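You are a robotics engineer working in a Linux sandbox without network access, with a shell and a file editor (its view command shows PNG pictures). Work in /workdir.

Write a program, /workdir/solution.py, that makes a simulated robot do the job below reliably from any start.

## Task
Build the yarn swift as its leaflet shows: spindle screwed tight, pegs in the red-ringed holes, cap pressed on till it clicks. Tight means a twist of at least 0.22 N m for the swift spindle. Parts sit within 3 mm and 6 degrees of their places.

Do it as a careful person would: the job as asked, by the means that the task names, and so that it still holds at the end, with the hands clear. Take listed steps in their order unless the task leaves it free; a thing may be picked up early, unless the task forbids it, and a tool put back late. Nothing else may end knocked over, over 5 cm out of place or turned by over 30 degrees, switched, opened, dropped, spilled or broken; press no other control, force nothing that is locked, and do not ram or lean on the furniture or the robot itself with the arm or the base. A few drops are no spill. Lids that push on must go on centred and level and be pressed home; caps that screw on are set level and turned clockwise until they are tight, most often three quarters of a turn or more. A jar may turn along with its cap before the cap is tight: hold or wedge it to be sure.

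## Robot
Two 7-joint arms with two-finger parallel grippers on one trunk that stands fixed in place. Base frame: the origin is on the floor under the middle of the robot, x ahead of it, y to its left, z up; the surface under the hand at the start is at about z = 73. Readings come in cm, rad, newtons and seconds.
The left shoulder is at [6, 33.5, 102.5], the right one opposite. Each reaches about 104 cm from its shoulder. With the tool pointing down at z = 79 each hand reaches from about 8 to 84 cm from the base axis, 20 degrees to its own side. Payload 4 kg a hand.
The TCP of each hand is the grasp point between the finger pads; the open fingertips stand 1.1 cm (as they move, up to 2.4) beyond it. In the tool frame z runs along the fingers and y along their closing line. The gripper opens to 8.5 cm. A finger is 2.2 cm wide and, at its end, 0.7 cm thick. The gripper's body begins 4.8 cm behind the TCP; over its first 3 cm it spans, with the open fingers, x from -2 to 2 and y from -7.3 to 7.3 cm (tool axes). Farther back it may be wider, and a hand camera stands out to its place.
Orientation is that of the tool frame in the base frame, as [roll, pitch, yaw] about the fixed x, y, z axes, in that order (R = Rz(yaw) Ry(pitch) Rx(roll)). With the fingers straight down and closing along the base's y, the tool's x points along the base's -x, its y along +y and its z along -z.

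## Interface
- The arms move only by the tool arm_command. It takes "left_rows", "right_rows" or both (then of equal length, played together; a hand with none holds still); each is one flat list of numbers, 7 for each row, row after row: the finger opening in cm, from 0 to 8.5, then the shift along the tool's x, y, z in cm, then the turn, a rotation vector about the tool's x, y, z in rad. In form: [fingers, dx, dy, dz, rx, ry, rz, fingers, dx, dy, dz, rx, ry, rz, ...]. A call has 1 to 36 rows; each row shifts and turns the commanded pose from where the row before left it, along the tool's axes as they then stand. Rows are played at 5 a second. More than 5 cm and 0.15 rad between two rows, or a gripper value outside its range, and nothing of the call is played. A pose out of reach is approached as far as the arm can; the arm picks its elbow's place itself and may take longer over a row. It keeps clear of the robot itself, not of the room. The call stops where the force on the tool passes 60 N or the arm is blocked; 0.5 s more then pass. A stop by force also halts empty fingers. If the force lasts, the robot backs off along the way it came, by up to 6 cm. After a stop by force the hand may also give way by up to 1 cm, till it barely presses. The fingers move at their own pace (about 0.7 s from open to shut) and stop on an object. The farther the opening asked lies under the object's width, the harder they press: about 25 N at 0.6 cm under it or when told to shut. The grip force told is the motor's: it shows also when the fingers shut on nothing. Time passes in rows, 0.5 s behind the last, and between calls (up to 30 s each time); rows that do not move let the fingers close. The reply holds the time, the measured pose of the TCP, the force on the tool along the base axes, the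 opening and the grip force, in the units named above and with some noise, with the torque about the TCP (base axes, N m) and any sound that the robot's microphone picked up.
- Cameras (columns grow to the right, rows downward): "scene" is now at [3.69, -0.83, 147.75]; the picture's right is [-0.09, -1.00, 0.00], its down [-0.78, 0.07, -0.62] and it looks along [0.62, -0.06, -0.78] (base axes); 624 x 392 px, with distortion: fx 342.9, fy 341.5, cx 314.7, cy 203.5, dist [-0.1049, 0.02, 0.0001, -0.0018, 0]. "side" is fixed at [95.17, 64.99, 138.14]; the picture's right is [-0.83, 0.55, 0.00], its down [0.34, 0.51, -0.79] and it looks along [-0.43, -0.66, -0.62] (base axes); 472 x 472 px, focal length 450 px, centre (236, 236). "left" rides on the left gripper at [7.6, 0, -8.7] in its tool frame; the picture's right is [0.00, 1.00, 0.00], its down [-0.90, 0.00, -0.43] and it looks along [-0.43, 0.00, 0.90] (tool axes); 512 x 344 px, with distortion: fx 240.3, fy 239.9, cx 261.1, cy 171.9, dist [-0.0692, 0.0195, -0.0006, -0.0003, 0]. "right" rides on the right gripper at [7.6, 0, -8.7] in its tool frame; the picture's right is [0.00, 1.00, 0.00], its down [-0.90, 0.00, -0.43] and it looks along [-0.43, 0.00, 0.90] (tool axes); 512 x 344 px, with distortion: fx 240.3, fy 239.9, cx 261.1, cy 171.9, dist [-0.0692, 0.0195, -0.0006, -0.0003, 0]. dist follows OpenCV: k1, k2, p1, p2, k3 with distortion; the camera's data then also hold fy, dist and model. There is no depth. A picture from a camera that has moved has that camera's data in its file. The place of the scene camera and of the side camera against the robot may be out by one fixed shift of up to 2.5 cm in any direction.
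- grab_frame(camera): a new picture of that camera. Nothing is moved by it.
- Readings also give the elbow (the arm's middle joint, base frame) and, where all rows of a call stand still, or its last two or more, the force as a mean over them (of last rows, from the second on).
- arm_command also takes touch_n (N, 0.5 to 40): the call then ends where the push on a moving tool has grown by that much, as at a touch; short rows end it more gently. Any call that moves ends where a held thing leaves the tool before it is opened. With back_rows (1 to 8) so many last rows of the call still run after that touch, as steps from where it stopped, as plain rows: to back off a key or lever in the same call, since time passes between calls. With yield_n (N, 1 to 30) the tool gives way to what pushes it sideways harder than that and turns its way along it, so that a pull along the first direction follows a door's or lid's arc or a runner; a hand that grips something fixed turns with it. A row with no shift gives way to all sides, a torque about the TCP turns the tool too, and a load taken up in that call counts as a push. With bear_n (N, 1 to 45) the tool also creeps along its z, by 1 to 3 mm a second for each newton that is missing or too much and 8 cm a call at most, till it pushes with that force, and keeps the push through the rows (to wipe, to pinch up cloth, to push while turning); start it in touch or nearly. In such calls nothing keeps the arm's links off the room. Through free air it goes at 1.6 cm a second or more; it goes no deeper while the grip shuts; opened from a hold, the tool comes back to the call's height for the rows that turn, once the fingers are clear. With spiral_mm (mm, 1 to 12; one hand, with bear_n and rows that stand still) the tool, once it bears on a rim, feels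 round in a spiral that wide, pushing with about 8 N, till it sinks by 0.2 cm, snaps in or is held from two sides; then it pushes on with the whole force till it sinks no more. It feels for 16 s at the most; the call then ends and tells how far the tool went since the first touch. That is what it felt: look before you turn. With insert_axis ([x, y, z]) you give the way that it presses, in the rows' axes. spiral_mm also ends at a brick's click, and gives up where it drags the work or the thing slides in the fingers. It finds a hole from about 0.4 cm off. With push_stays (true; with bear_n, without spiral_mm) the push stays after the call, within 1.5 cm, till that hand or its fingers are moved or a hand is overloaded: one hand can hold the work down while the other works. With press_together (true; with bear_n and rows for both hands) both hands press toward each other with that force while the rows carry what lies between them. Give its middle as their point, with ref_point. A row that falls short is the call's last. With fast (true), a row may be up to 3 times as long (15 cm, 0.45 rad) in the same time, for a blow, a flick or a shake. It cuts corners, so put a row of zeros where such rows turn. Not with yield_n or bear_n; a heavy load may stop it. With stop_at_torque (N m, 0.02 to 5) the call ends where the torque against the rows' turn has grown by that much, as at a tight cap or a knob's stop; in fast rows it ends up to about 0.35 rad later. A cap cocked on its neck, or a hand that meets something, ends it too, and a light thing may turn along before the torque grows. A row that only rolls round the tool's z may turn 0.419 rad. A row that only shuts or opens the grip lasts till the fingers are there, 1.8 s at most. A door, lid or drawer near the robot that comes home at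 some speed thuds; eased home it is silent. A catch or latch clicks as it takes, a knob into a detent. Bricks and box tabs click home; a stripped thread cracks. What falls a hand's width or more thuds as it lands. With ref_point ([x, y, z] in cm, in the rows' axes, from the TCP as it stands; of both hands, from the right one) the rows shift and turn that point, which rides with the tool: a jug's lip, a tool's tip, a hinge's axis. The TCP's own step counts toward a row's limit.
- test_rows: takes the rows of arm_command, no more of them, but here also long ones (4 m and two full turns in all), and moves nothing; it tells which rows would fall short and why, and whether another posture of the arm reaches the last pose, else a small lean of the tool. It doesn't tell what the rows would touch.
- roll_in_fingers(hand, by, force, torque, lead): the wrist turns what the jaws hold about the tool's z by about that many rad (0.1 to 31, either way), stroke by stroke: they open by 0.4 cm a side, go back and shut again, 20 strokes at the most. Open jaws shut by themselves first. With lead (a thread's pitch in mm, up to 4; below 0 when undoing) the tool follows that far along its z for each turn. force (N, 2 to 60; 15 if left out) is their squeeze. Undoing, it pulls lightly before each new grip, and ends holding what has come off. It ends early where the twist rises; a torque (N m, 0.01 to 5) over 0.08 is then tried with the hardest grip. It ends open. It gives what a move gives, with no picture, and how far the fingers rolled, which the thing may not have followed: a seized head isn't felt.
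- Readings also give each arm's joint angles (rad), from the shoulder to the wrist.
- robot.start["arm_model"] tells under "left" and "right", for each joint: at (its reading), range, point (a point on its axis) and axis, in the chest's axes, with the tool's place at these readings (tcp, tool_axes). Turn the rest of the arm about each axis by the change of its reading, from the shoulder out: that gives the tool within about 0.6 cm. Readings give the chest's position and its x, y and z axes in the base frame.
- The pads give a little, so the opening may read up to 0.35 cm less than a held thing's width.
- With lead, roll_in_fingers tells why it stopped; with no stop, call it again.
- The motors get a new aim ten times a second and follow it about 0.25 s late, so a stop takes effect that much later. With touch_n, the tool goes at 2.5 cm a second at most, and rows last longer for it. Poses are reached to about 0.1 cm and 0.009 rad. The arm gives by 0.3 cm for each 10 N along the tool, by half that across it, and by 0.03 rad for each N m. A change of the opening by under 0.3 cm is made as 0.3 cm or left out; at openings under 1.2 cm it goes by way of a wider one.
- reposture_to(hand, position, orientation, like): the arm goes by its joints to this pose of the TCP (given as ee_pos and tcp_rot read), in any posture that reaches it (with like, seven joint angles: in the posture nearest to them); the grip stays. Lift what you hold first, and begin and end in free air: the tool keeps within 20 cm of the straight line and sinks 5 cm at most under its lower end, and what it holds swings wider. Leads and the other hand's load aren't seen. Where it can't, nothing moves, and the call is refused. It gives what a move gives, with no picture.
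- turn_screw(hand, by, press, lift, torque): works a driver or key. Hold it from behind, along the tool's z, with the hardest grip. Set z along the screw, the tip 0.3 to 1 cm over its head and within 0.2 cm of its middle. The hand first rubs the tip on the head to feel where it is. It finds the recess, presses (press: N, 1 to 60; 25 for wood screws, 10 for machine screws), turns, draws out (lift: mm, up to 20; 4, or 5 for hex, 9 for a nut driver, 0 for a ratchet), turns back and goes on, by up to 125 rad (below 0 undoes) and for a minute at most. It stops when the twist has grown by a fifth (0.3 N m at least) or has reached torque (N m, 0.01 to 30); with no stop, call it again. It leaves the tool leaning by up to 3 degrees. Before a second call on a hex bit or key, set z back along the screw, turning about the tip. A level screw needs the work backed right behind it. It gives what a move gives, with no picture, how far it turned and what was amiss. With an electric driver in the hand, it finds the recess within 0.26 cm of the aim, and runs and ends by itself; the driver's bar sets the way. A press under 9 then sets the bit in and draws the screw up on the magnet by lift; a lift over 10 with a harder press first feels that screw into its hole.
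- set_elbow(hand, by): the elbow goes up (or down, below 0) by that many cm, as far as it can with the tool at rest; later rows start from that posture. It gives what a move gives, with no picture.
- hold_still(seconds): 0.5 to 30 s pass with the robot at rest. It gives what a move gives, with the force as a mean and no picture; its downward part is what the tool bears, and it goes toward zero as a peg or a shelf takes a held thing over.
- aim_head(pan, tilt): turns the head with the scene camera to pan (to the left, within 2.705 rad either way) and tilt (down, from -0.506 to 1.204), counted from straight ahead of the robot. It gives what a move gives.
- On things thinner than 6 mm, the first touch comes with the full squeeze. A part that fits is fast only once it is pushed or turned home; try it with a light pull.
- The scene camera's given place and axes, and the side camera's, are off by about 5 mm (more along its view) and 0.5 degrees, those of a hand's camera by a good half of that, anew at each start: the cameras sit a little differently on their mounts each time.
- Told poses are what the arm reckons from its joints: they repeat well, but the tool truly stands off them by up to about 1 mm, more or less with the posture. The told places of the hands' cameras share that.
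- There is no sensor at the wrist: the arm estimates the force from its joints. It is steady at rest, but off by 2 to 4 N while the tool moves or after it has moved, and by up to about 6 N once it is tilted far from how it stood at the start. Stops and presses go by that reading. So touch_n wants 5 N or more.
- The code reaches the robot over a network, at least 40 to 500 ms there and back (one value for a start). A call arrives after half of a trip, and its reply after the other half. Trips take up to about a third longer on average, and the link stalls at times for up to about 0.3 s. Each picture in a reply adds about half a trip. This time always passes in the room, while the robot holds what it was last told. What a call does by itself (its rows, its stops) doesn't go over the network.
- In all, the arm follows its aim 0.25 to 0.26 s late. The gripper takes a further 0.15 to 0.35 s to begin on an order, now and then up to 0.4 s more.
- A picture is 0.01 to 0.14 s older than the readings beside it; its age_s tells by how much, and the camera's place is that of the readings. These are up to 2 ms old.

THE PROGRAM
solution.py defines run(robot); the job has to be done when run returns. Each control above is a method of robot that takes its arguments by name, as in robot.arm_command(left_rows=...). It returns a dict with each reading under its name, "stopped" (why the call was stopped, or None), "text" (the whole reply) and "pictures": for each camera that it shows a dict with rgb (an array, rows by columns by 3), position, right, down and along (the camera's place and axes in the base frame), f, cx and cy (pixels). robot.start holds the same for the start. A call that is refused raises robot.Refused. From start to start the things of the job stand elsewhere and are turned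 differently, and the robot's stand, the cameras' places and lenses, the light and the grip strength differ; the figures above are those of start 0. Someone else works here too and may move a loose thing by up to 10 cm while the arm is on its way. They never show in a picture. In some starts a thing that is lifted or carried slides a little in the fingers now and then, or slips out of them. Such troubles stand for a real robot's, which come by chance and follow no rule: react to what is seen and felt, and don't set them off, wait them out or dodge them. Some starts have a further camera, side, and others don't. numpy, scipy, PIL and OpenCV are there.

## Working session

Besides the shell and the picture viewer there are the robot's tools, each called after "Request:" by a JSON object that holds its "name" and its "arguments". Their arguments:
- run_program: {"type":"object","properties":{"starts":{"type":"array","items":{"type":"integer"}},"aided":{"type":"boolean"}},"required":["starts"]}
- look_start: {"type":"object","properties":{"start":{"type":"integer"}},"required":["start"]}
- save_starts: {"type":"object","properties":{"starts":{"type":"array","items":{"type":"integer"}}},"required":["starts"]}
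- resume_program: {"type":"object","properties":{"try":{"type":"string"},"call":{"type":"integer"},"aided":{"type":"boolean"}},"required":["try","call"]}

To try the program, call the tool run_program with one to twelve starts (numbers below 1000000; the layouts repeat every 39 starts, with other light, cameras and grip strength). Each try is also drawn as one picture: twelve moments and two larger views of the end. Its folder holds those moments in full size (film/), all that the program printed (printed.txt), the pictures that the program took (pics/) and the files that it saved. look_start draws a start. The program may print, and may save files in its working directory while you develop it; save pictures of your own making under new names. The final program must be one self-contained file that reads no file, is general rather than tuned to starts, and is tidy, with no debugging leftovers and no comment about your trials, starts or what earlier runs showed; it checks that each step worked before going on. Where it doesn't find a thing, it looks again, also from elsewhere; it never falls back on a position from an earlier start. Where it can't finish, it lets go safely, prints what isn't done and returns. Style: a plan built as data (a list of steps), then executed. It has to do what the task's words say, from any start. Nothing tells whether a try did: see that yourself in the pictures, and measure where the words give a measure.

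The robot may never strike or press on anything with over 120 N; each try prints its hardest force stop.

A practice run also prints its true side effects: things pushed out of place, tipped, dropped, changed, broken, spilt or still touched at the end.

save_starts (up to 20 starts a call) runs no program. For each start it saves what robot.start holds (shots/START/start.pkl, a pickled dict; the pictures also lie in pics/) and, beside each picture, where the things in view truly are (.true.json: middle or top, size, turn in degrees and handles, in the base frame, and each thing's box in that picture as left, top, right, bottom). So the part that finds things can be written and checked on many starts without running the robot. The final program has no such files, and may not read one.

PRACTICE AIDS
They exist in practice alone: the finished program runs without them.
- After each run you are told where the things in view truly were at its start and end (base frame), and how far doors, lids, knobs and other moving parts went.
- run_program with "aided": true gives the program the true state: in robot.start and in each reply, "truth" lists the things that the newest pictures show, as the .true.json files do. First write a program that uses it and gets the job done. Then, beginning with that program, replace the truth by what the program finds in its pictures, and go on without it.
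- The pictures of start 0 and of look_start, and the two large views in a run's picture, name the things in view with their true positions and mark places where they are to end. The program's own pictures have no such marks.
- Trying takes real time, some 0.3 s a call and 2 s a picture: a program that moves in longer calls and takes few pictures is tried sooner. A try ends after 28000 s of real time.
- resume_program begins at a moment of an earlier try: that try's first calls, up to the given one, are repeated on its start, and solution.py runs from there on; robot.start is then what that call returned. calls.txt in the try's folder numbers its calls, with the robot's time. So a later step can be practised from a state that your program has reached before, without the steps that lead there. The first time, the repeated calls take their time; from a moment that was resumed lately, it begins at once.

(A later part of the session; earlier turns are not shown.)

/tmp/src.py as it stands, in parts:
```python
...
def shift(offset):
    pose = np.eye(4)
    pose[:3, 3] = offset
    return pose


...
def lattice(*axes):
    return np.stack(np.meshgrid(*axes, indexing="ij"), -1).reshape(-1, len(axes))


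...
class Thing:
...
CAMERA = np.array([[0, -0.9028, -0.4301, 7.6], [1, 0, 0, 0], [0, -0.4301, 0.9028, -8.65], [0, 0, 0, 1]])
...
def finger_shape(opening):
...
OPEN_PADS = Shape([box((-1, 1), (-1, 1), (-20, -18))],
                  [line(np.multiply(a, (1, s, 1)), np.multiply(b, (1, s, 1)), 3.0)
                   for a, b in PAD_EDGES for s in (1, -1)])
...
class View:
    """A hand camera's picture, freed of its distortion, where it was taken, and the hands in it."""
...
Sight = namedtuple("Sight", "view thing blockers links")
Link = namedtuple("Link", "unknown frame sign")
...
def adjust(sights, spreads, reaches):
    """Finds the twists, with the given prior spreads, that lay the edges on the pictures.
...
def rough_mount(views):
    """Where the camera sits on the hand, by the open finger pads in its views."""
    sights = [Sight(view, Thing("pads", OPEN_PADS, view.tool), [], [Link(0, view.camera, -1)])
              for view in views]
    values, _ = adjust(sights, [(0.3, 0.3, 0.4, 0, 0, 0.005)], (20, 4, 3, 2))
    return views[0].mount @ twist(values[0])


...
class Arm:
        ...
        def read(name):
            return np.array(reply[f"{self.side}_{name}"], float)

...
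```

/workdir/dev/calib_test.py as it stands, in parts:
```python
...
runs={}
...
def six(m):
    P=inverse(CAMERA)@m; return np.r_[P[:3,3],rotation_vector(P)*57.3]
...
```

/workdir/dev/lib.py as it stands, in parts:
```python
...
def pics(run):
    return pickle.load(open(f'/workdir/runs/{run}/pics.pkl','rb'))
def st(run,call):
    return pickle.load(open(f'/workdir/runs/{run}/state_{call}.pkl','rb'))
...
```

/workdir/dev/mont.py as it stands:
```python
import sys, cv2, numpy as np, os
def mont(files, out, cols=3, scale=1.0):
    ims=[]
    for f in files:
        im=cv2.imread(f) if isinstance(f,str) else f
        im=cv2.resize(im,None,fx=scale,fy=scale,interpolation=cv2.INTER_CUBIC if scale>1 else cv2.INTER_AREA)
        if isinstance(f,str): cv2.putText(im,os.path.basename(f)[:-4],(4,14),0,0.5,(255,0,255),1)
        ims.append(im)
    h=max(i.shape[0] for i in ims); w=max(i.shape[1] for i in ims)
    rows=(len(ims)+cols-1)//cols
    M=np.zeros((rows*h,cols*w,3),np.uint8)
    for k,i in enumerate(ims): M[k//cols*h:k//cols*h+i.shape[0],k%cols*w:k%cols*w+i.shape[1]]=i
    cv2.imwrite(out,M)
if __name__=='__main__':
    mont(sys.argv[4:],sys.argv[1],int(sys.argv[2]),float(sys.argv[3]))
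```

```bash
cd /workdir && cat src/h_job.py src/i_plan.py; cat dev/z_dev.py 2>/dev/null | head -120; ls dev runs
```

```text
# ---------------------------------------------------------------- the steps

TWIST, PUSHES = 0.3, (28, 40)
# Parts that are held right over their seat, on the base's axis, and so bear being pressed on a rim.
FELT_IN = ("spindle", "washer", "cap")
# What a hand sweeps as it rolls about its fingers, in the tool's frame.
ROLLING_HAND = Shape([rod((4.5, 2.4), (7.5, -4), (7.5, -8)), rod((10.3, -7.5), (10.3, -16)),
                      rod((4.7, -16), (4.7, -35))])


class Job(Cell):
    """The steps of the plan. Each one checks its outcome, and raises a Setback if it failed."""

    def ways(self, name, start, goals, entry=0.0):
        """How to take a part to each goal, rather with the hand that has failed less with it."""
        failed = np.array([self.failures[name, arm] for arm in self.arms])
        arm_costs = dict(zip(self.arms, np.minimum(failed - failed.min(), 3)))
        return transfers(kind_of(name), start, goals, arm_costs, self.relief(name), entry)

    def free_poses(self, name, part, site, any_way_up=False):
        """Poses on the board in which a part is out of the way, at the nearest few spots."""
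        board, relief = self.things["board"], Relief(self.all_but(name), self.floor - 1)
        rests = [lying(part.kind, 0, 0, 0, 0)] if part.kind in BODIES else []
        if any_way_up or part.kind not in ("peg", "spindle"):
            rests.append(shift(-Z * part.shape.low[2]))
        poses = np.empty((0, 4, 4))
        for step, margin in ((3.0, 2.2), (1.5, 1.2)):
            spots = board_poses(board, step, np.arange(0, 180 if name in BARS else 360, 10 * step))
            for rest in rests:
                points = carry_each(spots, footprint(part.at(rest)) * [1, 1, 0])
                fit = on_board(board, points, -1.0 if name in BARS else 3.0).all(1)
                fit &= relief.clear(points + Z * (margin / 2 + 0.1), margin)
                if site is not None:
                    fit &= room_left(site, name, points) > margin - 1.2
                poses = np.vstack([poses, spots[fit] @ rest])
            if len(poses):
                break
        middles = carry_each(poses, ((part.shape.low + part.shape.high) / 2)[None])[:, 0]
        far = length(middles - middle_of(part)) + np.maximum(middles[:, 0] - 62, 0)
        return poses[np.argsort(far)[:48]]

    def set_aside(self, name, site):
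        """Lays a part out of the way, so that it can be fitted from there with one grip."""
        seat = self.seat(name) if self.built else site @ on_site(name)
        goals = self.free_poses(name, self.things[name], site)
        if not len(goals):
            raise Setback(f"there is no room to lay the {name} down")
        there, onward = (self.ways(name, start, goals) for start in (self.things[name].pose, seat))
        costs = [first.cost + min(second.cost, 40) for first, second in zip(there, onward)]
        if not np.isfinite(min(costs)):
            raise Setback(f"no hand can take the {name} as it lies")
        way = there[np.argmin(costs)]
        self.pick(name, way)
        self.set_down(way.arm, way.goal)

    def in_the_way(self, site):
        loose = [name for name in PARTS[1:] if name in self.things and name not in self.built]
        return [name for name in loose if room_left(site, name, footprint(self.things[name])) < -0.7]

    def make_room(self, site):
        for name in self.in_the_way(site):
            self.set_aside(name, site)

    def set_out(self, name):
        """Puts the foot where there is room for the whole swift, unless it lies there already."""
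        missing = [part for part in PARTS if part not in self.things]
        if missing:
            self.search(missing)
        foot = self.things[name].pose
        sites = np.vstack([foot[None], board_poses(self.things["board"], 1.5, np.arange(0, 180, 15))])
        trouble = 1.5 * (np.arange(len(sites)) > 0)
        for site in sites[np.argsort(site_costs(sites, self.things) + trouble)[:40]]:
            if all(len(self.free_poses(part, self.things[part], site)) for part in self.in_the_way(site)):
                self.make_room(site)
                break
        costs = site_costs(sites, self.things) + trouble
        if costs.argmin() > 0:
            best = np.argsort(costs)[:6]
            ways = self.ways(name, foot, sites[best])
            way = ways[np.argmin(costs[best] + [0.3 * way.cost for way in ways])]
            if way.arm is None:
                raise Setback(f"no hand can take the {name} as it lies")
            self.pick(name, way)
            self.set_down(way.arm, way.goal)
            if not self.locate(name, [way.arm.look()]):
                raise Setback(f"the {name} is not where it was put")
        self.built = [name]

    def fetch(self, name):
        """Takes a part with a grip that can fit it, laying it down anew first if it must."""
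        site, entry = self.things["foot"].pose, JOINTS[name].entry
        self.make_room(site)
        for turns_left in (3, 2, 1, 0):
            way = self.ways(name, self.things[name].pose, [self.seat(name)], entry)[0]
            if way.cost < 12 or not turns_left:
                break
            self.set_aside(name, site)
        if way.arm is None:
            raise Setback(f"no grip serves to fit the {name}")
        self.pick(name, way)
        way.arm.destination = inverse(self.seat(name)) @ way.goal
        return way.arm

    def yields(self, arm, name):
        """Whether the arm of the swift has given way under a peg, as it does when the peg misses the hole."""
        mark, hole = JOINTS[name].marks[0], place_of(self.seat(name))
        motion, share, _ = refit([self.things[mark]], [arm.look()], self.all_but(mark),
                                 (0.15, 0.15, 0.3, 0.02, 0.02, 0.01), (16, 4, 3, 2))
        return share < 0.35 or length(carry(motion, hole) - hole) > 0.6

    def lower(self, arm, lookers, unsure):
        """Lines the held part up by the cameras and lowers it. If it does not go in, lifts it again."""
        name, joint = arm.held_name, JOINTS[arm.held_name]
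        for rounds in range(4):
            views = [hand.look() for hand in lookers]
            seat = self.measure(arm, views, unsure and not rounds)
            if self.line_up(arm, views[0].tool, seat, joint.entry + 0.35) < 0.12 and rounds:
                break

        def height():
            return (arm.pose @ arm.held.pose)[2, 3] - seat[2, 3]

        def sinks(push):
            arm.go(raised(arm.aim, joint.release - height() - 0.2), step=0.15, touch_n=push)
            return height() < joint.release + 0.3

        is_in = sinks(6) or name in FELT_IN and sinks(12)
        if unsure and name in FELT_IN and not is_in:
            play({arm: [arm.aim] * 2}, bear_n=8, spiral_mm=4, insert_axis=(-arm.aim[2, :3]).tolist())
            is_in = sinks(6)
        if is_in and not (name in PEGS and self.yields(arm, name)):
            return True
        arm.go(raised(arm.aim, joint.entry + 0.8 - height()), step=0.4)
        return False

    def fit(self, name):
        """Brings a part over its seat, has the other hand watch, lowers the part and lets it go."""
        if name in self.built:
            return
        arm, joint = self.holder_of(name) or self.fetch(name), JOINTS[name]
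        self.travel(arm, raised(self.seat(name) @ arm.destination @ inverse(arm.held.pose), joint.entry + 1.4))
        mouth = place_of(self.seat(name)) + Z * (joint.entry + arm.held.shape.low[2] + 0.4)
        lookers = self.arms[::arm.sign] if self.watch(arm.other, mouth) else [arm]
        for hand in self.arms:
            hand.heard_click = False
        if not any(self.lower(arm, lookers, unsure) for unsure in (False, True, True)):
            raise Setback(f"the {name} did not go in")
        self.let_go(arm)
        self.confirm(name, [arm.look(), arm.other.look()], joint.rest)

    def holds(self, arm, sweeping):
        """Grips on the ends of the base that keep clear of a rolling hand, with their costs."""
        tools = np.array([self.things[name].pose @ turn(Z * end) @ shift([8.3, 0, 0.25 + 1.1 * np.sin(tilt)])
                          @ turn(Y * tilt) @ DOWN @ turn(Z * roll) @ shift(-Z * fingertip(WIDTHS[name]))
                          for name in BASE[:2] for end in (0, np.pi) for roll in (0, np.pi)
                          for tilt in np.arange(25, 61, 5) * DEG])
        costs, _ = hand_costs(arm, tools, self.relief(*BASE[:2]), WIDTHS["foot"] + PLAY[1], HOVER)
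        points = hand_points(arm, WIDTHS["foot"])
        gaps = np.array([sweeping.distance(carry(tool, points)).min() for tool in tools])
        costs += np.where(gaps < 1.5, np.inf, 4 - gaps) - 0.15 * arm.sign * tools[:, 1, 3]
        return tools, costs

    def tighten(self, name):
        """Screws the spindle down with one hand while the other keeps the base from turning."""
        knob = raised(self.seat(name), 1.3 + fingertip(WIDTHS[name]))
        turning = np.array([pose @ DOWN for pose in likenesses(name, knob)])
        plans = []
        for arm in self.arms:
            costs, wrists = hand_costs(arm, turning, self.relief(name), WIDTHS[name] + PLAY[0], HOVER)
            costs += 0.3 * np.abs(wrists)
            holds, hold_costs = self.holds(arm.other, Thing("palm", ROLLING_HAND, turning[0]))
            plans.append((costs.min() + hold_costs.min(), arm, turning[costs.argmin()], holds[hold_costs.argmin()]))
        cost, arm, tool, hold = min(plans, key=lambda plan: plan[0])
        if not np.isfinite(cost):
            raise Setback("the hands cannot both get at the base")
        helper, foot = arm.other, self.things["foot"]
        tool, hold = inverse(foot.pose) @ tool, inverse(foot.pose) @ hold

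        def close_in(hand, grip, opening):
            hand.opening = opening
            self.travel(hand, raised(self.things["foot"].pose @ grip, HOVER))
            if not self.locate("foot", [hand.look()]):
                raise Setback("the base is not where it was")
            goal = self.things["foot"].pose @ grip
            hand.go(raised(goal, HOVER - 1))
            if not hand.go(goal, step=0.5, touch_n=8) and hand.pose[2, 3] > goal[2, 3] + 0.3:
                raise Setback("the fingers met something above the base")

        close_in(helper, hold, WIDTHS["foot"] + PLAY[1])
        helper.fingers(WIDTHS["foot"] - SQUEEZE)
        if not helper.grips(WIDTHS["foot"]):
            raise Setback("the fingers did not close on the base")
        close_in(arm, tool, WIDTHS[name] + PLAY[0])
        for _ in range(5):
            arm.call("roll_in_fingers", by=31.0, force=20, torque=TWIST, lead=10 * THREAD_PITCH)
            if arm.stopped:
                break
        tight = "torque asked" in (arm.stopped or "")
        arm.fingers(WIDTHS[name] + PLAY[1])
        helper.fingers(WIDTHS["foot"] + PLAY[1])
        arm.go(raised(arm.aim, HOVER + 1), step=1.5)
        helper.go(raised(helper.aim, HOVER), step=1.5)
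        if self.confirm(name, [arm.look(), helper.look()]) > 0.25 or not tight:
            raise Setback(f"the {name} is not tight yet")

    def press(self, name):
        """Pushes the cap home with shut fingertips, till it clicks."""
        if any(arm.heard_click for arm in self.arms):
            return
        tops = likenesses(name, raised(self.seat(name), CAP_HEIGHT))
        tools = np.vstack([tops @ turn(Y * tilt * DEG) @ DOWN @ shift(-Z * fingertip(0)) for tilt in (0, -12, 12)])
        plans = []
        for arm in self.arms:
            costs, wrists = hand_costs(arm, tools, self.relief(name), 0, HOVER)
            costs += 0.15 * np.abs(wrists - arm.joints[6]) + 0.05 * length(place_of(arm.pose - tops[0]))
            plans.append((costs.min(), arm, tools[costs.argmin()]))
        cost, arm, tool = min(plans, key=lambda plan: plan[0])
        if not np.isfinite(cost):
            raise Setback(f"no hand can get at the {name}")
        self.travel(arm, raised(tool, 3.0))
        arm.fingers(0)
        arm.go(raised(tool, 0.6), step=0.6)
        for push in PUSHES:
            arm.go(raised(tool, -2.0), step=0.1, touch_n=push)
            arm.go(raised(tool, 0.6), step=0.6)
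            if arm.heard_click:
                break
        arm.go(raised(tool, HOVER), step=1.2)
        arm.fingers(FULL_OPENING)
        self.confirm(name, [arm.look(), arm.other.look()])
        if not arm.heard_click:
            raise Setback(f"the {name} did not click")

    def inspect(self, _):
        """Looks at the whole swift from both sides, to see that nothing has come out of it."""
        hub = place_of(self.seat("cap"))
        views = [arm.look() for arm in self.arms if self.watch(arm, hub, (25, 38), (36, 42))]
        if not (views and self.locate("foot", views) and self.locate("dark arm", views)):
            raise Setback("the swift is not where it was")
        for name in (*PEGS, "cap"):
            spread = (0.1,) * 3 + (0.01,) * 3
            _, share, amount = refit([self.things[name]], views, self.all_but(name), spread, (4, 3, 2))
            if share < 0.25 and amount > 5 * share:
                self.built.remove(name)
                del self.things[name]
                raise Setback(f"the {name} does not show in its seat")

    def stand_clear(self, _):
        for arm in self.arms:
            self.park(arm)

    def put_down(self, arm, any_way_up=False):
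        """Leaves the held part on a free spot of the board. Tells whether there was one for it, as it is held."""
        part = arm.held.at(arm.pose @ arm.held.pose)
        goals = self.free_poses(arm.held_name, part, self.things["foot"].pose if self.built else None, any_way_up)
        goals = np.array([likenesses(part.kind, goal) for goal in goals]).reshape(-1, 4, 4)
        costs, _ = hand_costs(arm, goals @ inverse(arm.held.pose), self.relief(), WIDTHS[part.kind] + PLAY[1], 2.0)
        if np.isfinite(costs).any():
            self.set_down(arm, goals[costs.argmin()])
        return arm.held is None

    def give_up(self, arm):
        """Empties the hand, if need be right below where it is, and takes it away."""
        with suppress(Setback):
            if arm.held:
                self.put_down(arm, True)
        if arm.held:
            arm.go(raised(arm.aim, self.floor - arm.aim[2, 3]), step=0.4, touch_n=6)
            self.let_go(arm)
        self.park(arm)

    def look_round(self, _):
        self.survey()

    def recover(self, name, doubt_all):
        """After a setback: frees the hands, and looks again for the swift and for the parts that are in doubt."""
        places = []
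        self.failures[self.last_pick] += 1
        for arm in self.arms:
            if arm.held and arm.width < WIDTHS[arm.held.kind] - 0.5:
                places.append(np.r_[place_of(arm.pose @ arm.held.pose)[:2], self.floor])
                arm.held = None
            if arm.held is None and arm.width < FULL_OPENING - 1:
                arm.fingers(arm.width + 1.5)
            if arm.pose[2, 3] < self.floor + 22:
                arm.go(raised(arm.aim, 5.0), step=1.2)
        if "board" in self.things:
            sought = [part for part in ("foot", "dark arm") if part in self.built]
            sought += [part for part in PARTS if part not in self.built and not self.holder_of(part)
                       and (doubt_all or part in (name, self.last_pick[0]) or part not in self.things)]
            self.search(sought, places)
        if self.built == ["foot"] and np.isinf(site_costs(self.things["foot"].pose[None], self.things)[0]):
            self.built = []
        for arm in self.arms:
            if arm.held and not self.put_down(arm) and arm.destination is None:
                raise Setback(f"there is no room to lay the {arm.held_name} down")


# ---------------------------------------------------------------- the plan

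Step = namedtuple("Step", "action part")
PLAN = [
    Step("look_round", "parts"),
    Step("set_out", "foot"),
    Step("fit", "cross bar"),
    Step("fit", "spindle"),
    Step("tighten", "spindle"),
    Step("fit", "washer"),
    Step("fit", "dark arm"),
    Step("fit", "pale arm"),
    *(Step("fit", peg) for peg in PEGS),
    Step("fit", "cap"),
    Step("press", "cap"),
    Step("inspect", "swift"),
    Step("stand_clear", "hands"),
]
ATTEMPTS = 10


def in_words(step):
    return f"{step.part} ({step.action.replace('_', ' ')})"


def carry_out(job, steps, refusal, done=()):
    """Works through the steps, looking again after each setback. Returns those that are left."""
    setbacks, shaken = Counter(), False
    while True:
        done = [step for step in done if step.part in job.built or step.part not in PARTS]
        left = [step for step in steps if step not in done]
        if not left or setbacks[left[0]] == ATTEMPTS:
            return left
        step = left[0]
        try:
            if shaken:
                job.recover(step.part, doubt_all=setbacks[step] % 3 == 0)
                shaken = False
            else:
                getattr(job, step.action)(step.part)
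                done.append(step)
        except (Setback, refusal) as trouble:
            print(f"{in_words(step)}: {trouble}")
            setbacks[step] += 1
            shaken = True


def run(robot):
    job = Job(robot)
    left = carry_out(job, PLAN, robot.Refused)
    if left:
        print("Not done:", ", ".join(map(in_words, left)))
        for arm in job.arms:
            with suppress(Setback, robot.Refused):
                job.give_up(arm)


# ================================================================ development hooks
import pickle, time as _time, base64, zlib
np.set_printoptions(suppress=True, linewidth=200, precision=3)
LOG = open('log.txt', 'w')
COUNT = [0, 0]
def note(*a):
    print(*a, file=LOG, flush=True)
def six(P):
    return np.r_[P[:3, 3], rotation_vector(P)]
class Spy:
    def __init__(s, robot):
        s._r = robot; s.start = robot.start; s.Refused = robot.Refused; s.truth = {}; s.t = 0; s.pics = []
    def __getattr__(s, name):
        f = getattr(s._r, name)
        def call(**k):
            r = f(**k); COUNT[0] += 1
            if name == 'grab_frame':
                p = r['pictures'][k['camera']]; s.pics.append(dict(p, call=COUNT[0], cam=k['camera']))
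                note(f'  #{COUNT[0]} look {k["camera"]} pic{len(s.pics)-1}')
                return r
            s.t = r.get('time', s.t); s.last = r
            sides = [h for h in ('left', 'right') if h + '_rows' in k or k.get('hand') == h] or ['left', 'right']
            o = {a: b for a, b in k.items() if not a.endswith('_rows') and a not in ('like', 'orientation', 'hand')}
            n = max([len(b) // 7 for a, b in k.items() if a.endswith('_rows')] + [0])
            for h in sides:
                if h + '_ee_pos' not in r: note(r['text']); break
                note(f'  #{COUNT[0]} t{s.t:.1f} {name[:7]} {h[0]} n{n} {o or ""} p{r[h+"_ee_pos"]} w{r[h+"_width"]} F{r[h+"_wrist_force"]} M{r[h+"_moment"]}',
                     f'q{np.round(r[h+"_joint angles"],1).tolist()}' if n > 8 or name == 'reposture_to' else '', r['stopped'] or '')
            extra = [l for l in r['text'].split('\n') if not l.startswith(('left_', 'right_', 'time', 'chest', 'head'))]
            if extra and (o or 'heard' in r['text']): note('     >', ' | '.join(extra)[:400])
            return r
        return call
def overlay(view, things, blockers, scale=3, pad=20):
    im = cv2.resize(np.clip(view.image[:, :, ::-1], 0, 255).astype(np.uint8), None, fx=scale, fy=scale, interpolation=cv2.INTER_CUBIC)
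    allp = [np.zeros((0, 2))]
    for t, bl in zip(things, blockers):
        _, px, nr, w = visible_edges(view, t, bl); allp.append(px)
        for p, ww in zip(px, w):
            cv2.circle(im, tuple(int(v) for v in np.round(((p + 0.5) * scale - 0.5) * 16)), 14, (255, 255, 0) if ww > 0.35 else (255, 0, 255), -1, cv2.LINE_AA, 4)
    allp = np.vstack(allp)
    if len(allp):
        lo = np.maximum((allp.min(0) - pad) * scale, 0).astype(int); hi = ((allp.max(0) + pad) * scale).astype(int)
        im = im[lo[1]:hi[1], lo[0]:hi[0]]
    return im
_adjust = adjust
DRAW = [None]
def adjust(sights, spreads, reaches):
    values, scores = _adjust(sights, spreads, reaches)
    if DRAW[0]:
        COUNT[1] += 1
        note(f'     fit{COUNT[1]} {DRAW[0]}', *values.round(3), ' '.join(f'{s.thing.kind[:4]}:{a:.0f}/{b:.0f}' for s, (a, b) in zip(sights, scores)))
        for k, v in enumerate(dict.fromkeys(s.view for s in sights)):
            ss = [s for s in sights if s.view is v]
            cv2.imwrite(f'fit{COUNT[1]:03d}_{k}.jpg', overlay(v, [moved(s, values) for s in ss], [s.blockers for s in ss]))
    return values, scores
def trace(cls, name, draw=False):
    if not hasattr(cls, name): return
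    f = getattr(cls, name)
    def g(self, *a, **k):
        d = ' '.join(x if isinstance(x, str) else x.side if isinstance(x, Arm) else getattr(x, 'part', '') if isinstance(x, tuple) and hasattr(x, 'part') else f'[{x.arm.side} cost {x.cost:.1f} open {x.opening:.1f}]' if isinstance(x, Transfer) else '' for x in a)
        note(f'{name} {d}'); old = DRAW[0]; DRAW[0] = name if draw else None
        try: return f(self, *a, **k)
        except Setback as e:
            note(f'  SETBACK in {name}: {e}'); raise
        finally: DRAW[0] = old
    setattr(cls, name, g)
for _n in ('survey', 'pick', 'let_go', 'park', 'watch', 'travel', 'line_up', 'search', 'set_down', 'set_aside', 'recover', 'fit', 'tighten', 'set_out', 'find_again', 'find_loose', 'lower', 'press', 'inspect', 'put_down', 'give_up'):
    trace(Job, _n)
for _n in ('locate', 'compare', 'yields', 'turns_out_reversed'):
    trace(Job, _n, True)
def state(cell, number):
    return dict(things={n: (t.kind, t.pose) for n, t in cell.things.items()}, built=list(cell.built), floor=cell.floor, number=number,
                arms=[dict(mount=a.mount, aim=a.aim, opening=a.opening, held=a.held and (a.held.kind, a.held.pose), held_name=a.held_name, destination=a.destination) for a in cell.arms],
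                model=cell.arms[0].robot.start['arm_model'], call=COUNT[0])
SEEN = {}
def save(cell, tag, number):
    note(f'=== {tag} at call {COUNT[0]}')
    for n, t in cell.things.items():
        if n != 'leaflet' and (n not in SEEN or not np.allclose(SEEN[n], t.pose)):
            note(f'      {n:10s}', t.pose[:3, 3].round(2), t.pose[:3, 2].round(2) if t.pose[2, 2] < .999 else '', round(yaw_of(t.pose) / DEG, 1)); SEEN[n] = t.pose
    pickle.dump(state(cell, number), open(f'state_{COUNT[0]}.pkl', 'wb'))
def begin(robot):
    spy = Spy(robot)
    S = pickle.loads(zlib.decompress(base64.b64decode(RESUME))) if RESUME else None
    if S:
        spy.start = dict(robot.start, arm_model=S['model']); COUNT[0] = S['call']
        spy.start.setdefault('chest position', [0, 0, 102.47]); spy.start.setdefault('chest axes', np.eye(3))
    cell = Job(spy)
    if S:
        cell.things = {n: Thing(k, SHAPES[k], p) for n, (k, p) in S['things'].items()}; cell.built = S['built']; cell.floor = S['floor']
        for a, d in zip(cell.arms, S['arms']):
            a.mount, a.aim, a.opening, a.held_name, a.destination = d['mount'], d['aim'], d['opening'], d['held_name'], d['destination']
            a.held = d['held'] and Thing(d['held'][0], SHAPES[d['held'][0]], d['held'][1])
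    return spy, cell, S['number'] if S else 0
def finish(spy):
    pickle.dump(spy.pics, open('pics.pkl', 'wb'))
STOP = None
def run(robot):
    spy, job, first = begin(robot)
    for action in {s.action for s in PLAN}:
        def wrapped(part, action=action, f=getattr(job, action)):
            f(part); save(job, f'{action} {part}', PLAN.index(Step(action, part)) + 1)
        setattr(job, action, wrapped)
    try:
        left = carry_out(job, PLAN[:STOP], robot.Refused, PLAN[:first])
        if left:
            print('Not done', left[0]); save(job, 'gave up', PLAN.index(left[0]))
            for arm in job.arms:
                with suppress(Setback, robot.Refused): job.give_up(arm)
    finally:
        finish(spy); print('sim time', spy.t, 'calls', COUNT[0])
dev:
build.py
calib_test.py
cam.py
colours.py
colours2.py
ed.py
lg.sh
lib.py
m2.py
mont.py
obs.py
plan_test.py
shapefit.py
shares.py
slides.py
survey_test.py
top.py
x1.py
x2.py
z_dev.py

runs:
003_start0
004_start0
005_start0
005_start1
005_start10
005_start12
005_start14
005_start18
005_start22
005_start23
005_start3
005_start30
005_start38
005_start4
006_start0
007_start0
008_start0
008_start1
009_start0
009_start1
009_start4
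010_start1
011_start1
012_start1
013_start0
013_start2
013_start3
013_start4
013_start5
013_start6
013_start7
013_start8
014_start2
015_start0
015_start3
015_start4
015_start5
015_start7
015_start8
016_start0
016_start11
016_start18
016_start22
016_start23
016_start29
016_start3
016_start30
017_start10
017_start12
017_start13
017_start14
017_start15
017_start16
017_start17
017_start18
017_start19
017_start9
018_start1
018_start10
018_start13
018_start16
018_start18
018_start20
018_start21
018_start24
018_start25
018_start26
019_start1
022_start1
022_start21
022_start26
022_start66
022_start67
022_start70
022_start71
022_start72
022_start73
022_start74
022_start75
022_start76
```

```bash
cd /workdir && cat dev/calib_test.py dev/lib.py dev/ed.py dev/lg.sh dev/survey_test.py; ls runs/022_start66 | head -20; cat runs/022_start66/printed.txt
```

```text
exec(open('/workdir/dev/lib.py').read())
from multiprocessing import Pool
cv2.setNumThreads(1)
runs={}
for d in sorted(glob.glob('/workdir/runs/01[3-9]_*')+glob.glob('/workdir/runs/0[2-9]*_*')):
    if os.path.exists(d+'/pics.pkl') and glob.glob(d+'/state_*.pkl'):
        calls=sorted(int(f.split('_')[-1][:-4]) for f in glob.glob(d+'/state_*.pkl'))
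        if st(os.path.basename(d),calls[0])['number']==1: runs[int(d.split('start')[1])]=os.path.basename(d),calls[0]
def six(m):
    P=inverse(CAMERA)@m; return np.r_[P[:3,3],rotation_vector(P)*57.3]
def one(n):
    run,call=runs[n]; S=st(run,call); by=[[],[]]
    for p in pics(run):
        if p['call']>call: break
        v=View(p,CAMERA,[]); v.hands=[Thing('fingers',finger_shape(8.5),v.tool)]; by[p['cam']=='right'].append(v)
    s=''
    for k,views in enumerate(by):
        m=rough_mount(views); f=S['arms'][k]['mount']; sh=[]
        for mm in (m,f):
            for v in views: v.mount=mm
            sc=adjust([Sight(v,Thing('pads',OPEN_PADS,v.tool),[],[Link(0,v.camera,-1)]) for v in views],[(0,)*6],(2,))[1].sum(0); sh.append(sc[0]/sc[1])
        s+=f'{n:3d} {"LR"[k]} rough {six(m).round(2)} {sh[0]:.2f} final {six(f).round(2)} {sh[1]:.2f} floor {S["floor"]:.2f}\n'
    return s
if __name__=='__main__':
    sel=[int(a) for a in sys.argv[1:]] or sorted(runs)
    with Pool(2) as pool: print(''.join(pool.map(one,sel,1)))
import pickle, glob, json, sys, os, time
sys.path.insert(0,'/workdir/dev')
from mont import mont
_src=''.join(open(f).read() for f in sorted(glob.glob('/workdir/src/*.py')))
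exec(compile(_src,'src','exec'),globals())
open('/tmp/src.py','w').write(_src)
np.set_printoptions(suppress=True,linewidth=200,precision=3)
NAMES={'swift foot':'foot','short cross bar':'cross bar','white nylon washer':'washer','dark swift arm':'dark arm','pale swift arm':'pale arm','skein peg':'peg','swift spindle':'spindle','red spindle cap':'cap','green work board':'board','yarn swift leaflet':'leaflet'}
def truth(n):
    T={}
    for f in sorted(glob.glob(f'/workdir/shots/{n%39}/pics/*.true.json')):
        for t in json.load(open(f))['things']:
            if t['name'] in NAMES: T[(t['name'],tuple(t['centre']))]=t
    out=[]
    for t in T.values():
        k=NAMES[t['name']]; x,y,z=t['centre']; yaw=t['yaw']*DEG; z0=t['foot_top_z'][0]
        if k in('board','leaflet'): yaw+=np.pi/2; z0=73.9
        if k=='peg': z0+=TENON
        P=flat(x,y,z0,yaw)
        if k=='spindle': P=flat(x,y,z)
        out.append(Thing(k,SHAPES[k],P))
    if not any(t.kind=='board' for t in out):
        p=np.array([t.pose[:2,3] for t in out if t.kind=='peg']); w=[t.pose[:2,3] for t in out if t.kind=='washer'][0]
        a=w-p.mean(0); b=WASHER_POST-PEG_SOCKETS.mean(0); yaw=np.arctan2(a[1],a[0])-np.arctan2(b[1],b[0])
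        P=flat(*p.mean(0),73.9,yaw)@shift([*-PEG_SOCKETS.mean(0),0]); out.append(Thing('board',SHAPES['board'],P))
    return out
def draw(view,things,blockers=(),scale=3,crop=True,pad=25):
    im=cv2.resize(np.clip(view.image[:,:,::-1],0,255).astype(np.uint8),None,fx=scale,fy=scale,interpolation=cv2.INTER_CUBIC)
    allp=[]
    for t in things:
        bl=[b for b in blockers if b is not t and b.pose is not t.pose]+(view.hands if t.kind!='pads' else [])
        _,px,nr,w=visible_edges(view,t,bl)
        allp.append(px)
        for p,ww in zip(px,w): cv2.circle(im,tuple(int(v) for v in np.round(((p+0.5)*scale-0.5)*16)),16,(255,255,0) if ww>0.35 else (255,0,255),-1,cv2.LINE_AA,4)
    allp=np.vstack(allp)
    if crop and len(allp):
        lo=np.maximum((allp.min(0)-pad)*scale,0).astype(int); hi=((allp.max(0)+pad)*scale).astype(int)
        im=im[lo[1]:hi[1],lo[0]:hi[0]]
    return im
def shots(run):
    return pickle.load(open(f'/workdir/runs/{run}/shots.pkl','rb'))
def pics(run):
    return pickle.load(open(f'/workdir/runs/{run}/pics.pkl','rb'))
def st(run,call):
    return pickle.load(open(f'/workdir/runs/{run}/state_{call}.pkl','rb'))
def pic(run,call,S=None,opening=8.5):
    p=[p for p in pics(run) if p['call']==call][0]
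    if S is None: S=pickle.load(open(sorted(glob.glob(f'/workdir/runs/{run}/state_*.pkl'))[0],'rb'))
    v=View(p,S['arms'][p['cam']=='right']['mount'],[]); v.hands=[Thing('fingers',finger_shape(round(opening,1)),v.tool)]; return v
def section(view,pose,xs,zs,k=60,gain=1.0):
    """picture resampled on the plane through the pose's z axis that faces the camera"""
    e=carry(inverse(pose),place_of(view.camera)); a=np.arctan2(e[1],e[0])+np.pi/2
    x,z=np.meshgrid(np.arange(xs[0],xs[1],1/k),np.arange(zs[1],zs[0],-1/k))
    px,_=view.project(carry(pose,np.dstack([x*np.cos(a),x*np.sin(a),z])))
    im=cv2.remap(view.image,px[...,0].astype('f'),px[...,1].astype('f'),cv2.INTER_CUBIC)
    im=(255*(np.clip(im*gain,0,255)/255)**0.7).astype(np.uint8)[:,:,::-1].copy()
    for X_ in np.arange(np.ceil(xs[0]*2)/2,xs[1],.5):
        for Z_ in np.arange(np.ceil(zs[0]*2)/2,zs[1],.5):
            cv2.circle(im,(int((X_-xs[0])*k),int((zs[1]-Z_)*k)),2 if X_%1==0 and Z_%1==0 else 1,(255,255,0),-1)
    for Z_ in np.arange(np.ceil(zs[0]),zs[1]): cv2.putText(im,f'{Z_:.0f}',(0,int((zs[1]-Z_)*k)),0,0.4,(0,255,255))
    return im
class R: pass
def job_from(run,call):
    S=st(run,call); r=R(); r.start=pickle.load(open('/workdir/shots/1/start.pkl','rb')); r.start['arm_model']=S['model']; r.start.setdefault('stopped',None); r.start.setdefault('text','')
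    cell=Job(r); cell.things={n:Thing(k,SHAPES[k],p) for n,(k,p) in S['things'].items()}; cell.built=S['built']; cell.floor=S['floor']
    for a,d in zip(cell.arms,S['arms']):
        a.mount,a.aim,a.opening=d['mount'],d['aim'],d['opening']; a.pose=a.aim; a.joints=a.chain.solve([a.aim])[0][0]
    return cell,S
def sub(f,a,b,n=1):
    f='/workdir/src/'+f if '/' not in f else f
    s=open(f).read(); assert s.count(a)>=1,(f,a); assert n==0 or s.count(a)==n,(f,a,s.count(a)); open(f,'w').write(s.replace(a,b))
def between(f,a,b,new):
    """replace from the start of a up to (not including) b"""
    f='/workdir/src/'+f if '/' not in f else f
    s=open(f).read(); assert s.count(a)==1,(f,a,s.count(a)); i=s.index(a); j=s.index(b,i+len(a)) if b else len(s); open(f,'w').write(s[:i]+new+s[j:])
#!/bin/bash
# usage: lg.sh run from-pattern [lines]
grep -v "joints allow a turn about the tool's z of: \[[-0-9., ]*\]$" /workdir/runs/$1/log.txt | sed -n "/$2/,\$p" | sed 's/; the commanded pose.*//; s/| stopped in row.*//; s/ q\[.*\] / /; s/the force on the tool changed by as much as was asked/TOUCH/; s/ (left hand)//; s/ (right hand)//; s/arm_com //' | grep -v "joints allow a turn about the tool's z of: \[[-0-9., ]*\] *$" | grep -v "^travel\|^line_up\| look " | cut -c1-230 | head -${3:-60}
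exec(open('/workdir/dev/lib.py').read())
from multiprocessing import Pool
cv2.setNumThreads(1)
runs={}
for d in sorted(glob.glob('/workdir/runs/01[3-9]_*')+glob.glob('/workdir/runs/0[2-9]*_*')):
    if os.path.exists(d+'/pics.pkl') and glob.glob(d+'/state_*.pkl'):
        calls=sorted(int(f.split('_')[-1][:-4]) for f in glob.glob(d+'/state_*.pkl'))
        if st(os.path.basename(d),calls[0])['number']==1: runs[int(d.split('start')[1])]=os.path.basename(d),calls[0]
def one(n):
    run,call=runs[n]; cell,S=job_from(run,call); views=[]
    for p in pics(run):
        if p['call']>call: break
        v=View(p,S['arms'][p['cam']=='right']['mount'],[]); v.hands=[Thing('fingers',finger_shape(8.5),v.tool)]; views.append(v)
    t=time.time(); cell.things={}; cell.set_board(find_board(views,cell.floor))
    cell.find_loose(BARS+PEGS+('washer','spindle','cap'),views); t=time.time()-t
    T=truth(n); s=f'{n:3d} {t:4.1f}s'
    for name in BARS+('peg 1','washer','spindle','cap'):
        if name not in cell.things: s+=f'  {name[:4]} MISSING'; continue
        th=cell.things[name]; d=min([length((middle_of(th)-(middle_of(u) if name!='spindle' else place_of(u.pose)))[:2]) for u in T if u.kind==th.kind]+[99])
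        f=fitted(th,views,cell.all_but(name),(2,)); skin=carry(th.pose,th.shape.skin())
        like,seen=colour_at((0.7*skin+0.3*middle_of(th))[None],th.kind,views,cell.all_but('board',name))
        s+=f'  {name[:4]} {d:.1f}{"!" if d>0.9 else " "}{f.share:.2f} {(like*seen).sum()/seen.sum():.2f}'
    return s+('' if all(p in cell.things for p in PEGS) else ' PEGS MISSING')
sel=[int(a) for a in sys.argv[1:]] or sorted(runs)
with Pool(min(os.cpu_count(),6)) as pool: print('\n'.join(pool.map(one,sel,1)))
calls.txt
film
film.png
fit001_0.jpg
fit002_0.jpg
fit003_0.jpg
fit004_0.jpg
fit005_0.jpg
fit006_0.jpg
fit007_0.jpg
fit008_0.jpg
fit009_0.jpg
fit010_0.jpg
fit011_0.jpg
fit012_0.jpg
fit012_1.jpg
fit013_0.jpg
fit013_1.jpg
fit014_0.jpg
fit014_1.jpg
foot (set out): the foot is not where it was
foot (set out): the foot is not where it was
foot (set out): the foot is not where it was
foot (set out): the dark arm does not show anywhere
foot (set out): the foot is not where it was
foot (set out): the foot is not where it was
foot (set out): the foot is not where it was
Not done Step(action='set_out', part='foot')
sim time 343.3 calls 87
```

```bash
cd /workdir && cat > dev/calib2.py <<'EOF'
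exec(open('/workdir/dev/lib.py').read())
cv2.setNumThreads(1)
exec(open('/workdir/dev/calib_test.py').read().split("from multiprocessing import Pool")[1].split("def one")[0])
def share(views,m):
    for v in views: v.mount=m
    sc=adjust([Sight(v,Thing('pads',OPEN_PADS,v.tool),[],[Link(0,v.camera,-1)]) for v in views],[(0,)*6],(2,))[1].sum(0); return sc[0]/sc[1], sc[0]
for n in [int(a) for a in sys.argv[1:]]:
    run,call=runs[n]; S=st(run,call); by=[[],[]]
    for p in pics(run):
        if p['call']>call: break
        v=View(p,CAMERA,[]); v.hands=[Thing('fingers',finger_shape(8.5),v.tool)]; by[p['cam']=='right'].append(v)
    for k,views in enumerate(by):
        print(n,'LR'[k],'final',six(S['arms'][k]['mount']).round(2))
        for off in lattice((0,),(-0.3,0,0.3),(-0.6,0,0.6)):
            for v in views: v.mount=CAMERA@shift(off)
            t=time.time(); m=rough_mount(views); print('   ',off,six(m).round(2),np.round(share(views,m),2),round(time.time()-t,2))
EOF
OMP_NUM_THREADS=1 python3 dev/calib2.py 66 70
```

```text
66 L final [ 0.05  0.42  0.23  0.29 -0.05  0.02]
    [ 0.  -0.3 -0.6] [ 0.03  0.42  0.13 -0.    0.   -0.09] [  0.69 691.49] 0.06
    [ 0.  -0.3  0. ] [ 0.04  0.08  0.84  0.    0.   -0.04] [  0.94 946.86] 0.05
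    [ 0.  -0.3  0.6] [ 0.04  0.08  0.84  0.    0.   -0.05] [  0.94 947.14] 0.04
    [ 0.   0.  -0.6] [ 0.03  0.42  0.13  0.    0.   -0.09] [  0.68 689.09] 0.05
    [0. 0. 0.] [ 0.04  0.36  0.25  0.    0.   -0.05] [  0.72 729.37] 0.04
    [0.  0.  0.6] [ 0.04  0.09  0.84  0.    0.   -0.06] [  0.94 946.69] 0.04
    [ 0.   0.3 -0.6] [ 0.06  0.73 -0.52  0.    0.    0.19] [  0.52 520.9 ] 0.04
    [0.  0.3 0. ] [ 0.04  0.08  0.84  0.    0.   -0.05] [  0.94 946.82] 0.05
    [0.  0.3 0.6] [ 0.04  0.08  0.84  0.    0.   -0.04] [  0.94 946.84] 0.05
66 R final [-0.11 -0.06  0.21 -0.26  0.1   0.19]
    [ 0.  -0.3 -0.6] [-0.11  0.14 -0.13 -0.    0.    0.  ] [  0.79 796.62] 0.04
    [ 0.  -0.3  0. ] [-0.09 -0.03  0.2  -0.    0.    0.21] [  0.95 957.08] 0.05
    [ 0.  -0.3  0.6] [-0.09 -0.03  0.2  -0.    0.    0.21] [  0.95 957.02] 0.05
    [ 0.   0.  -0.6] [-0.09 -0.02  0.2  -0.    0.    0.22] [  0.95 957.29] 0.04
    [0. 0. 0.] [-0.09 -0.02  0.2  -0.    0.    0.21] [  0.95 957.23] 0.05
    [0.  0.  0.6] [-0.09 -0.03  0.2  -0.    0.    0.22] [  0.95 957.07] 0.05
    [ 0.   0.3 -0.6] [-0.09 -0.02  0.2  -0.    0.    0.21] [  0.95 957.2 ] 0.04
    [0.  0.3 0. ] [-0.09 -0.03  0.2  -0.    0.    0.21] [  0.95 956.92] 0.05
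    [0.  0.3 0.6] [-0.09 -0.02  0.2  -0.    0.    0.22] [  0.95 957.29] 0.04
70 L final [-0.05  0.01  0.23  0.01  0.15  0.04]
    [ 0.  -0.3 -0.6] [-0.02  0.01  0.23  0.    0.    0.08] [  0.96 964.46] 0.05
    [ 0.  -0.3  0. ] [-0.02  0.01  0.23  0.    0.    0.08] [  0.96 964.46] 0.04
    [ 0.  -0.3  0.6] [-0.02  0.01  0.23  0.    0.    0.07] [  0.96 965.23] 0.05
    [ 0.   0.  -0.6] [-0.02  0.01  0.23  0.    0.    0.08] [  0.96 964.75] 0.05
    [0. 0. 0.] [-0.02  0.01  0.23  0.    0.    0.08] [  0.96 964.63] 0.05
    [0.  0.  0.6] [-0.02  0.01  0.23  0.    0.    0.07] [  0.96 964.58] 0.05
    [ 0.   0.3 -0.6] [-0.03  0.48 -0.75 -0.    0.   -0.06] [  0.6  601.83] 0.05
    [0.  0.3 0. ] [-0.02  0.01  0.23  0.    0.    0.07] [  0.96 964.56] 0.05
    [0.  0.3 0.6] [-0.02  0.01  0.23  0.    0.    0.09] [  0.96 964.7 ] 0.05
70 R final [ 0.11  0.18  0.4   0.02 -0.11 -0.19]
    [ 0.  -0.3 -0.6] [ 0.08  0.18  0.4   0.   -0.   -0.28] [  0.93 938.57] 0.05
    [ 0.  -0.3  0. ] [ 0.08  0.18  0.4   0.   -0.   -0.28] [  0.93 939.35] 0.05
    [ 0.  -0.3  0.6] [ 0.08  0.18  0.4   0.   -0.   -0.28] [  0.93 939.59] 0.05
    [ 0.   0.  -0.6] [ 0.08  0.18  0.4   0.   -0.   -0.28] [  0.93 939.41] 0.05
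    [0. 0. 0.] [ 0.08  0.18  0.4   0.   -0.   -0.27] [  0.93 939.82] 0.05
    [0.  0.  0.6] [ 0.08  0.18  0.4   0.   -0.   -0.28] [  0.93 939.75] 0.06
    [ 0.   0.3 -0.6] [ 0.09  0.41 -0.08  0.   -0.   -0.18] [  0.71 713.47] 0.05
    [0.  0.3 0. ] [ 0.08  0.18  0.4   0.   -0.   -0.28] [  0.93 939.05] 0.06
    [0.  0.3 0.6] [ 0.08  0.18  0.4   0.   -0.   -0.28] [  0.93 938.88] 0.06
```

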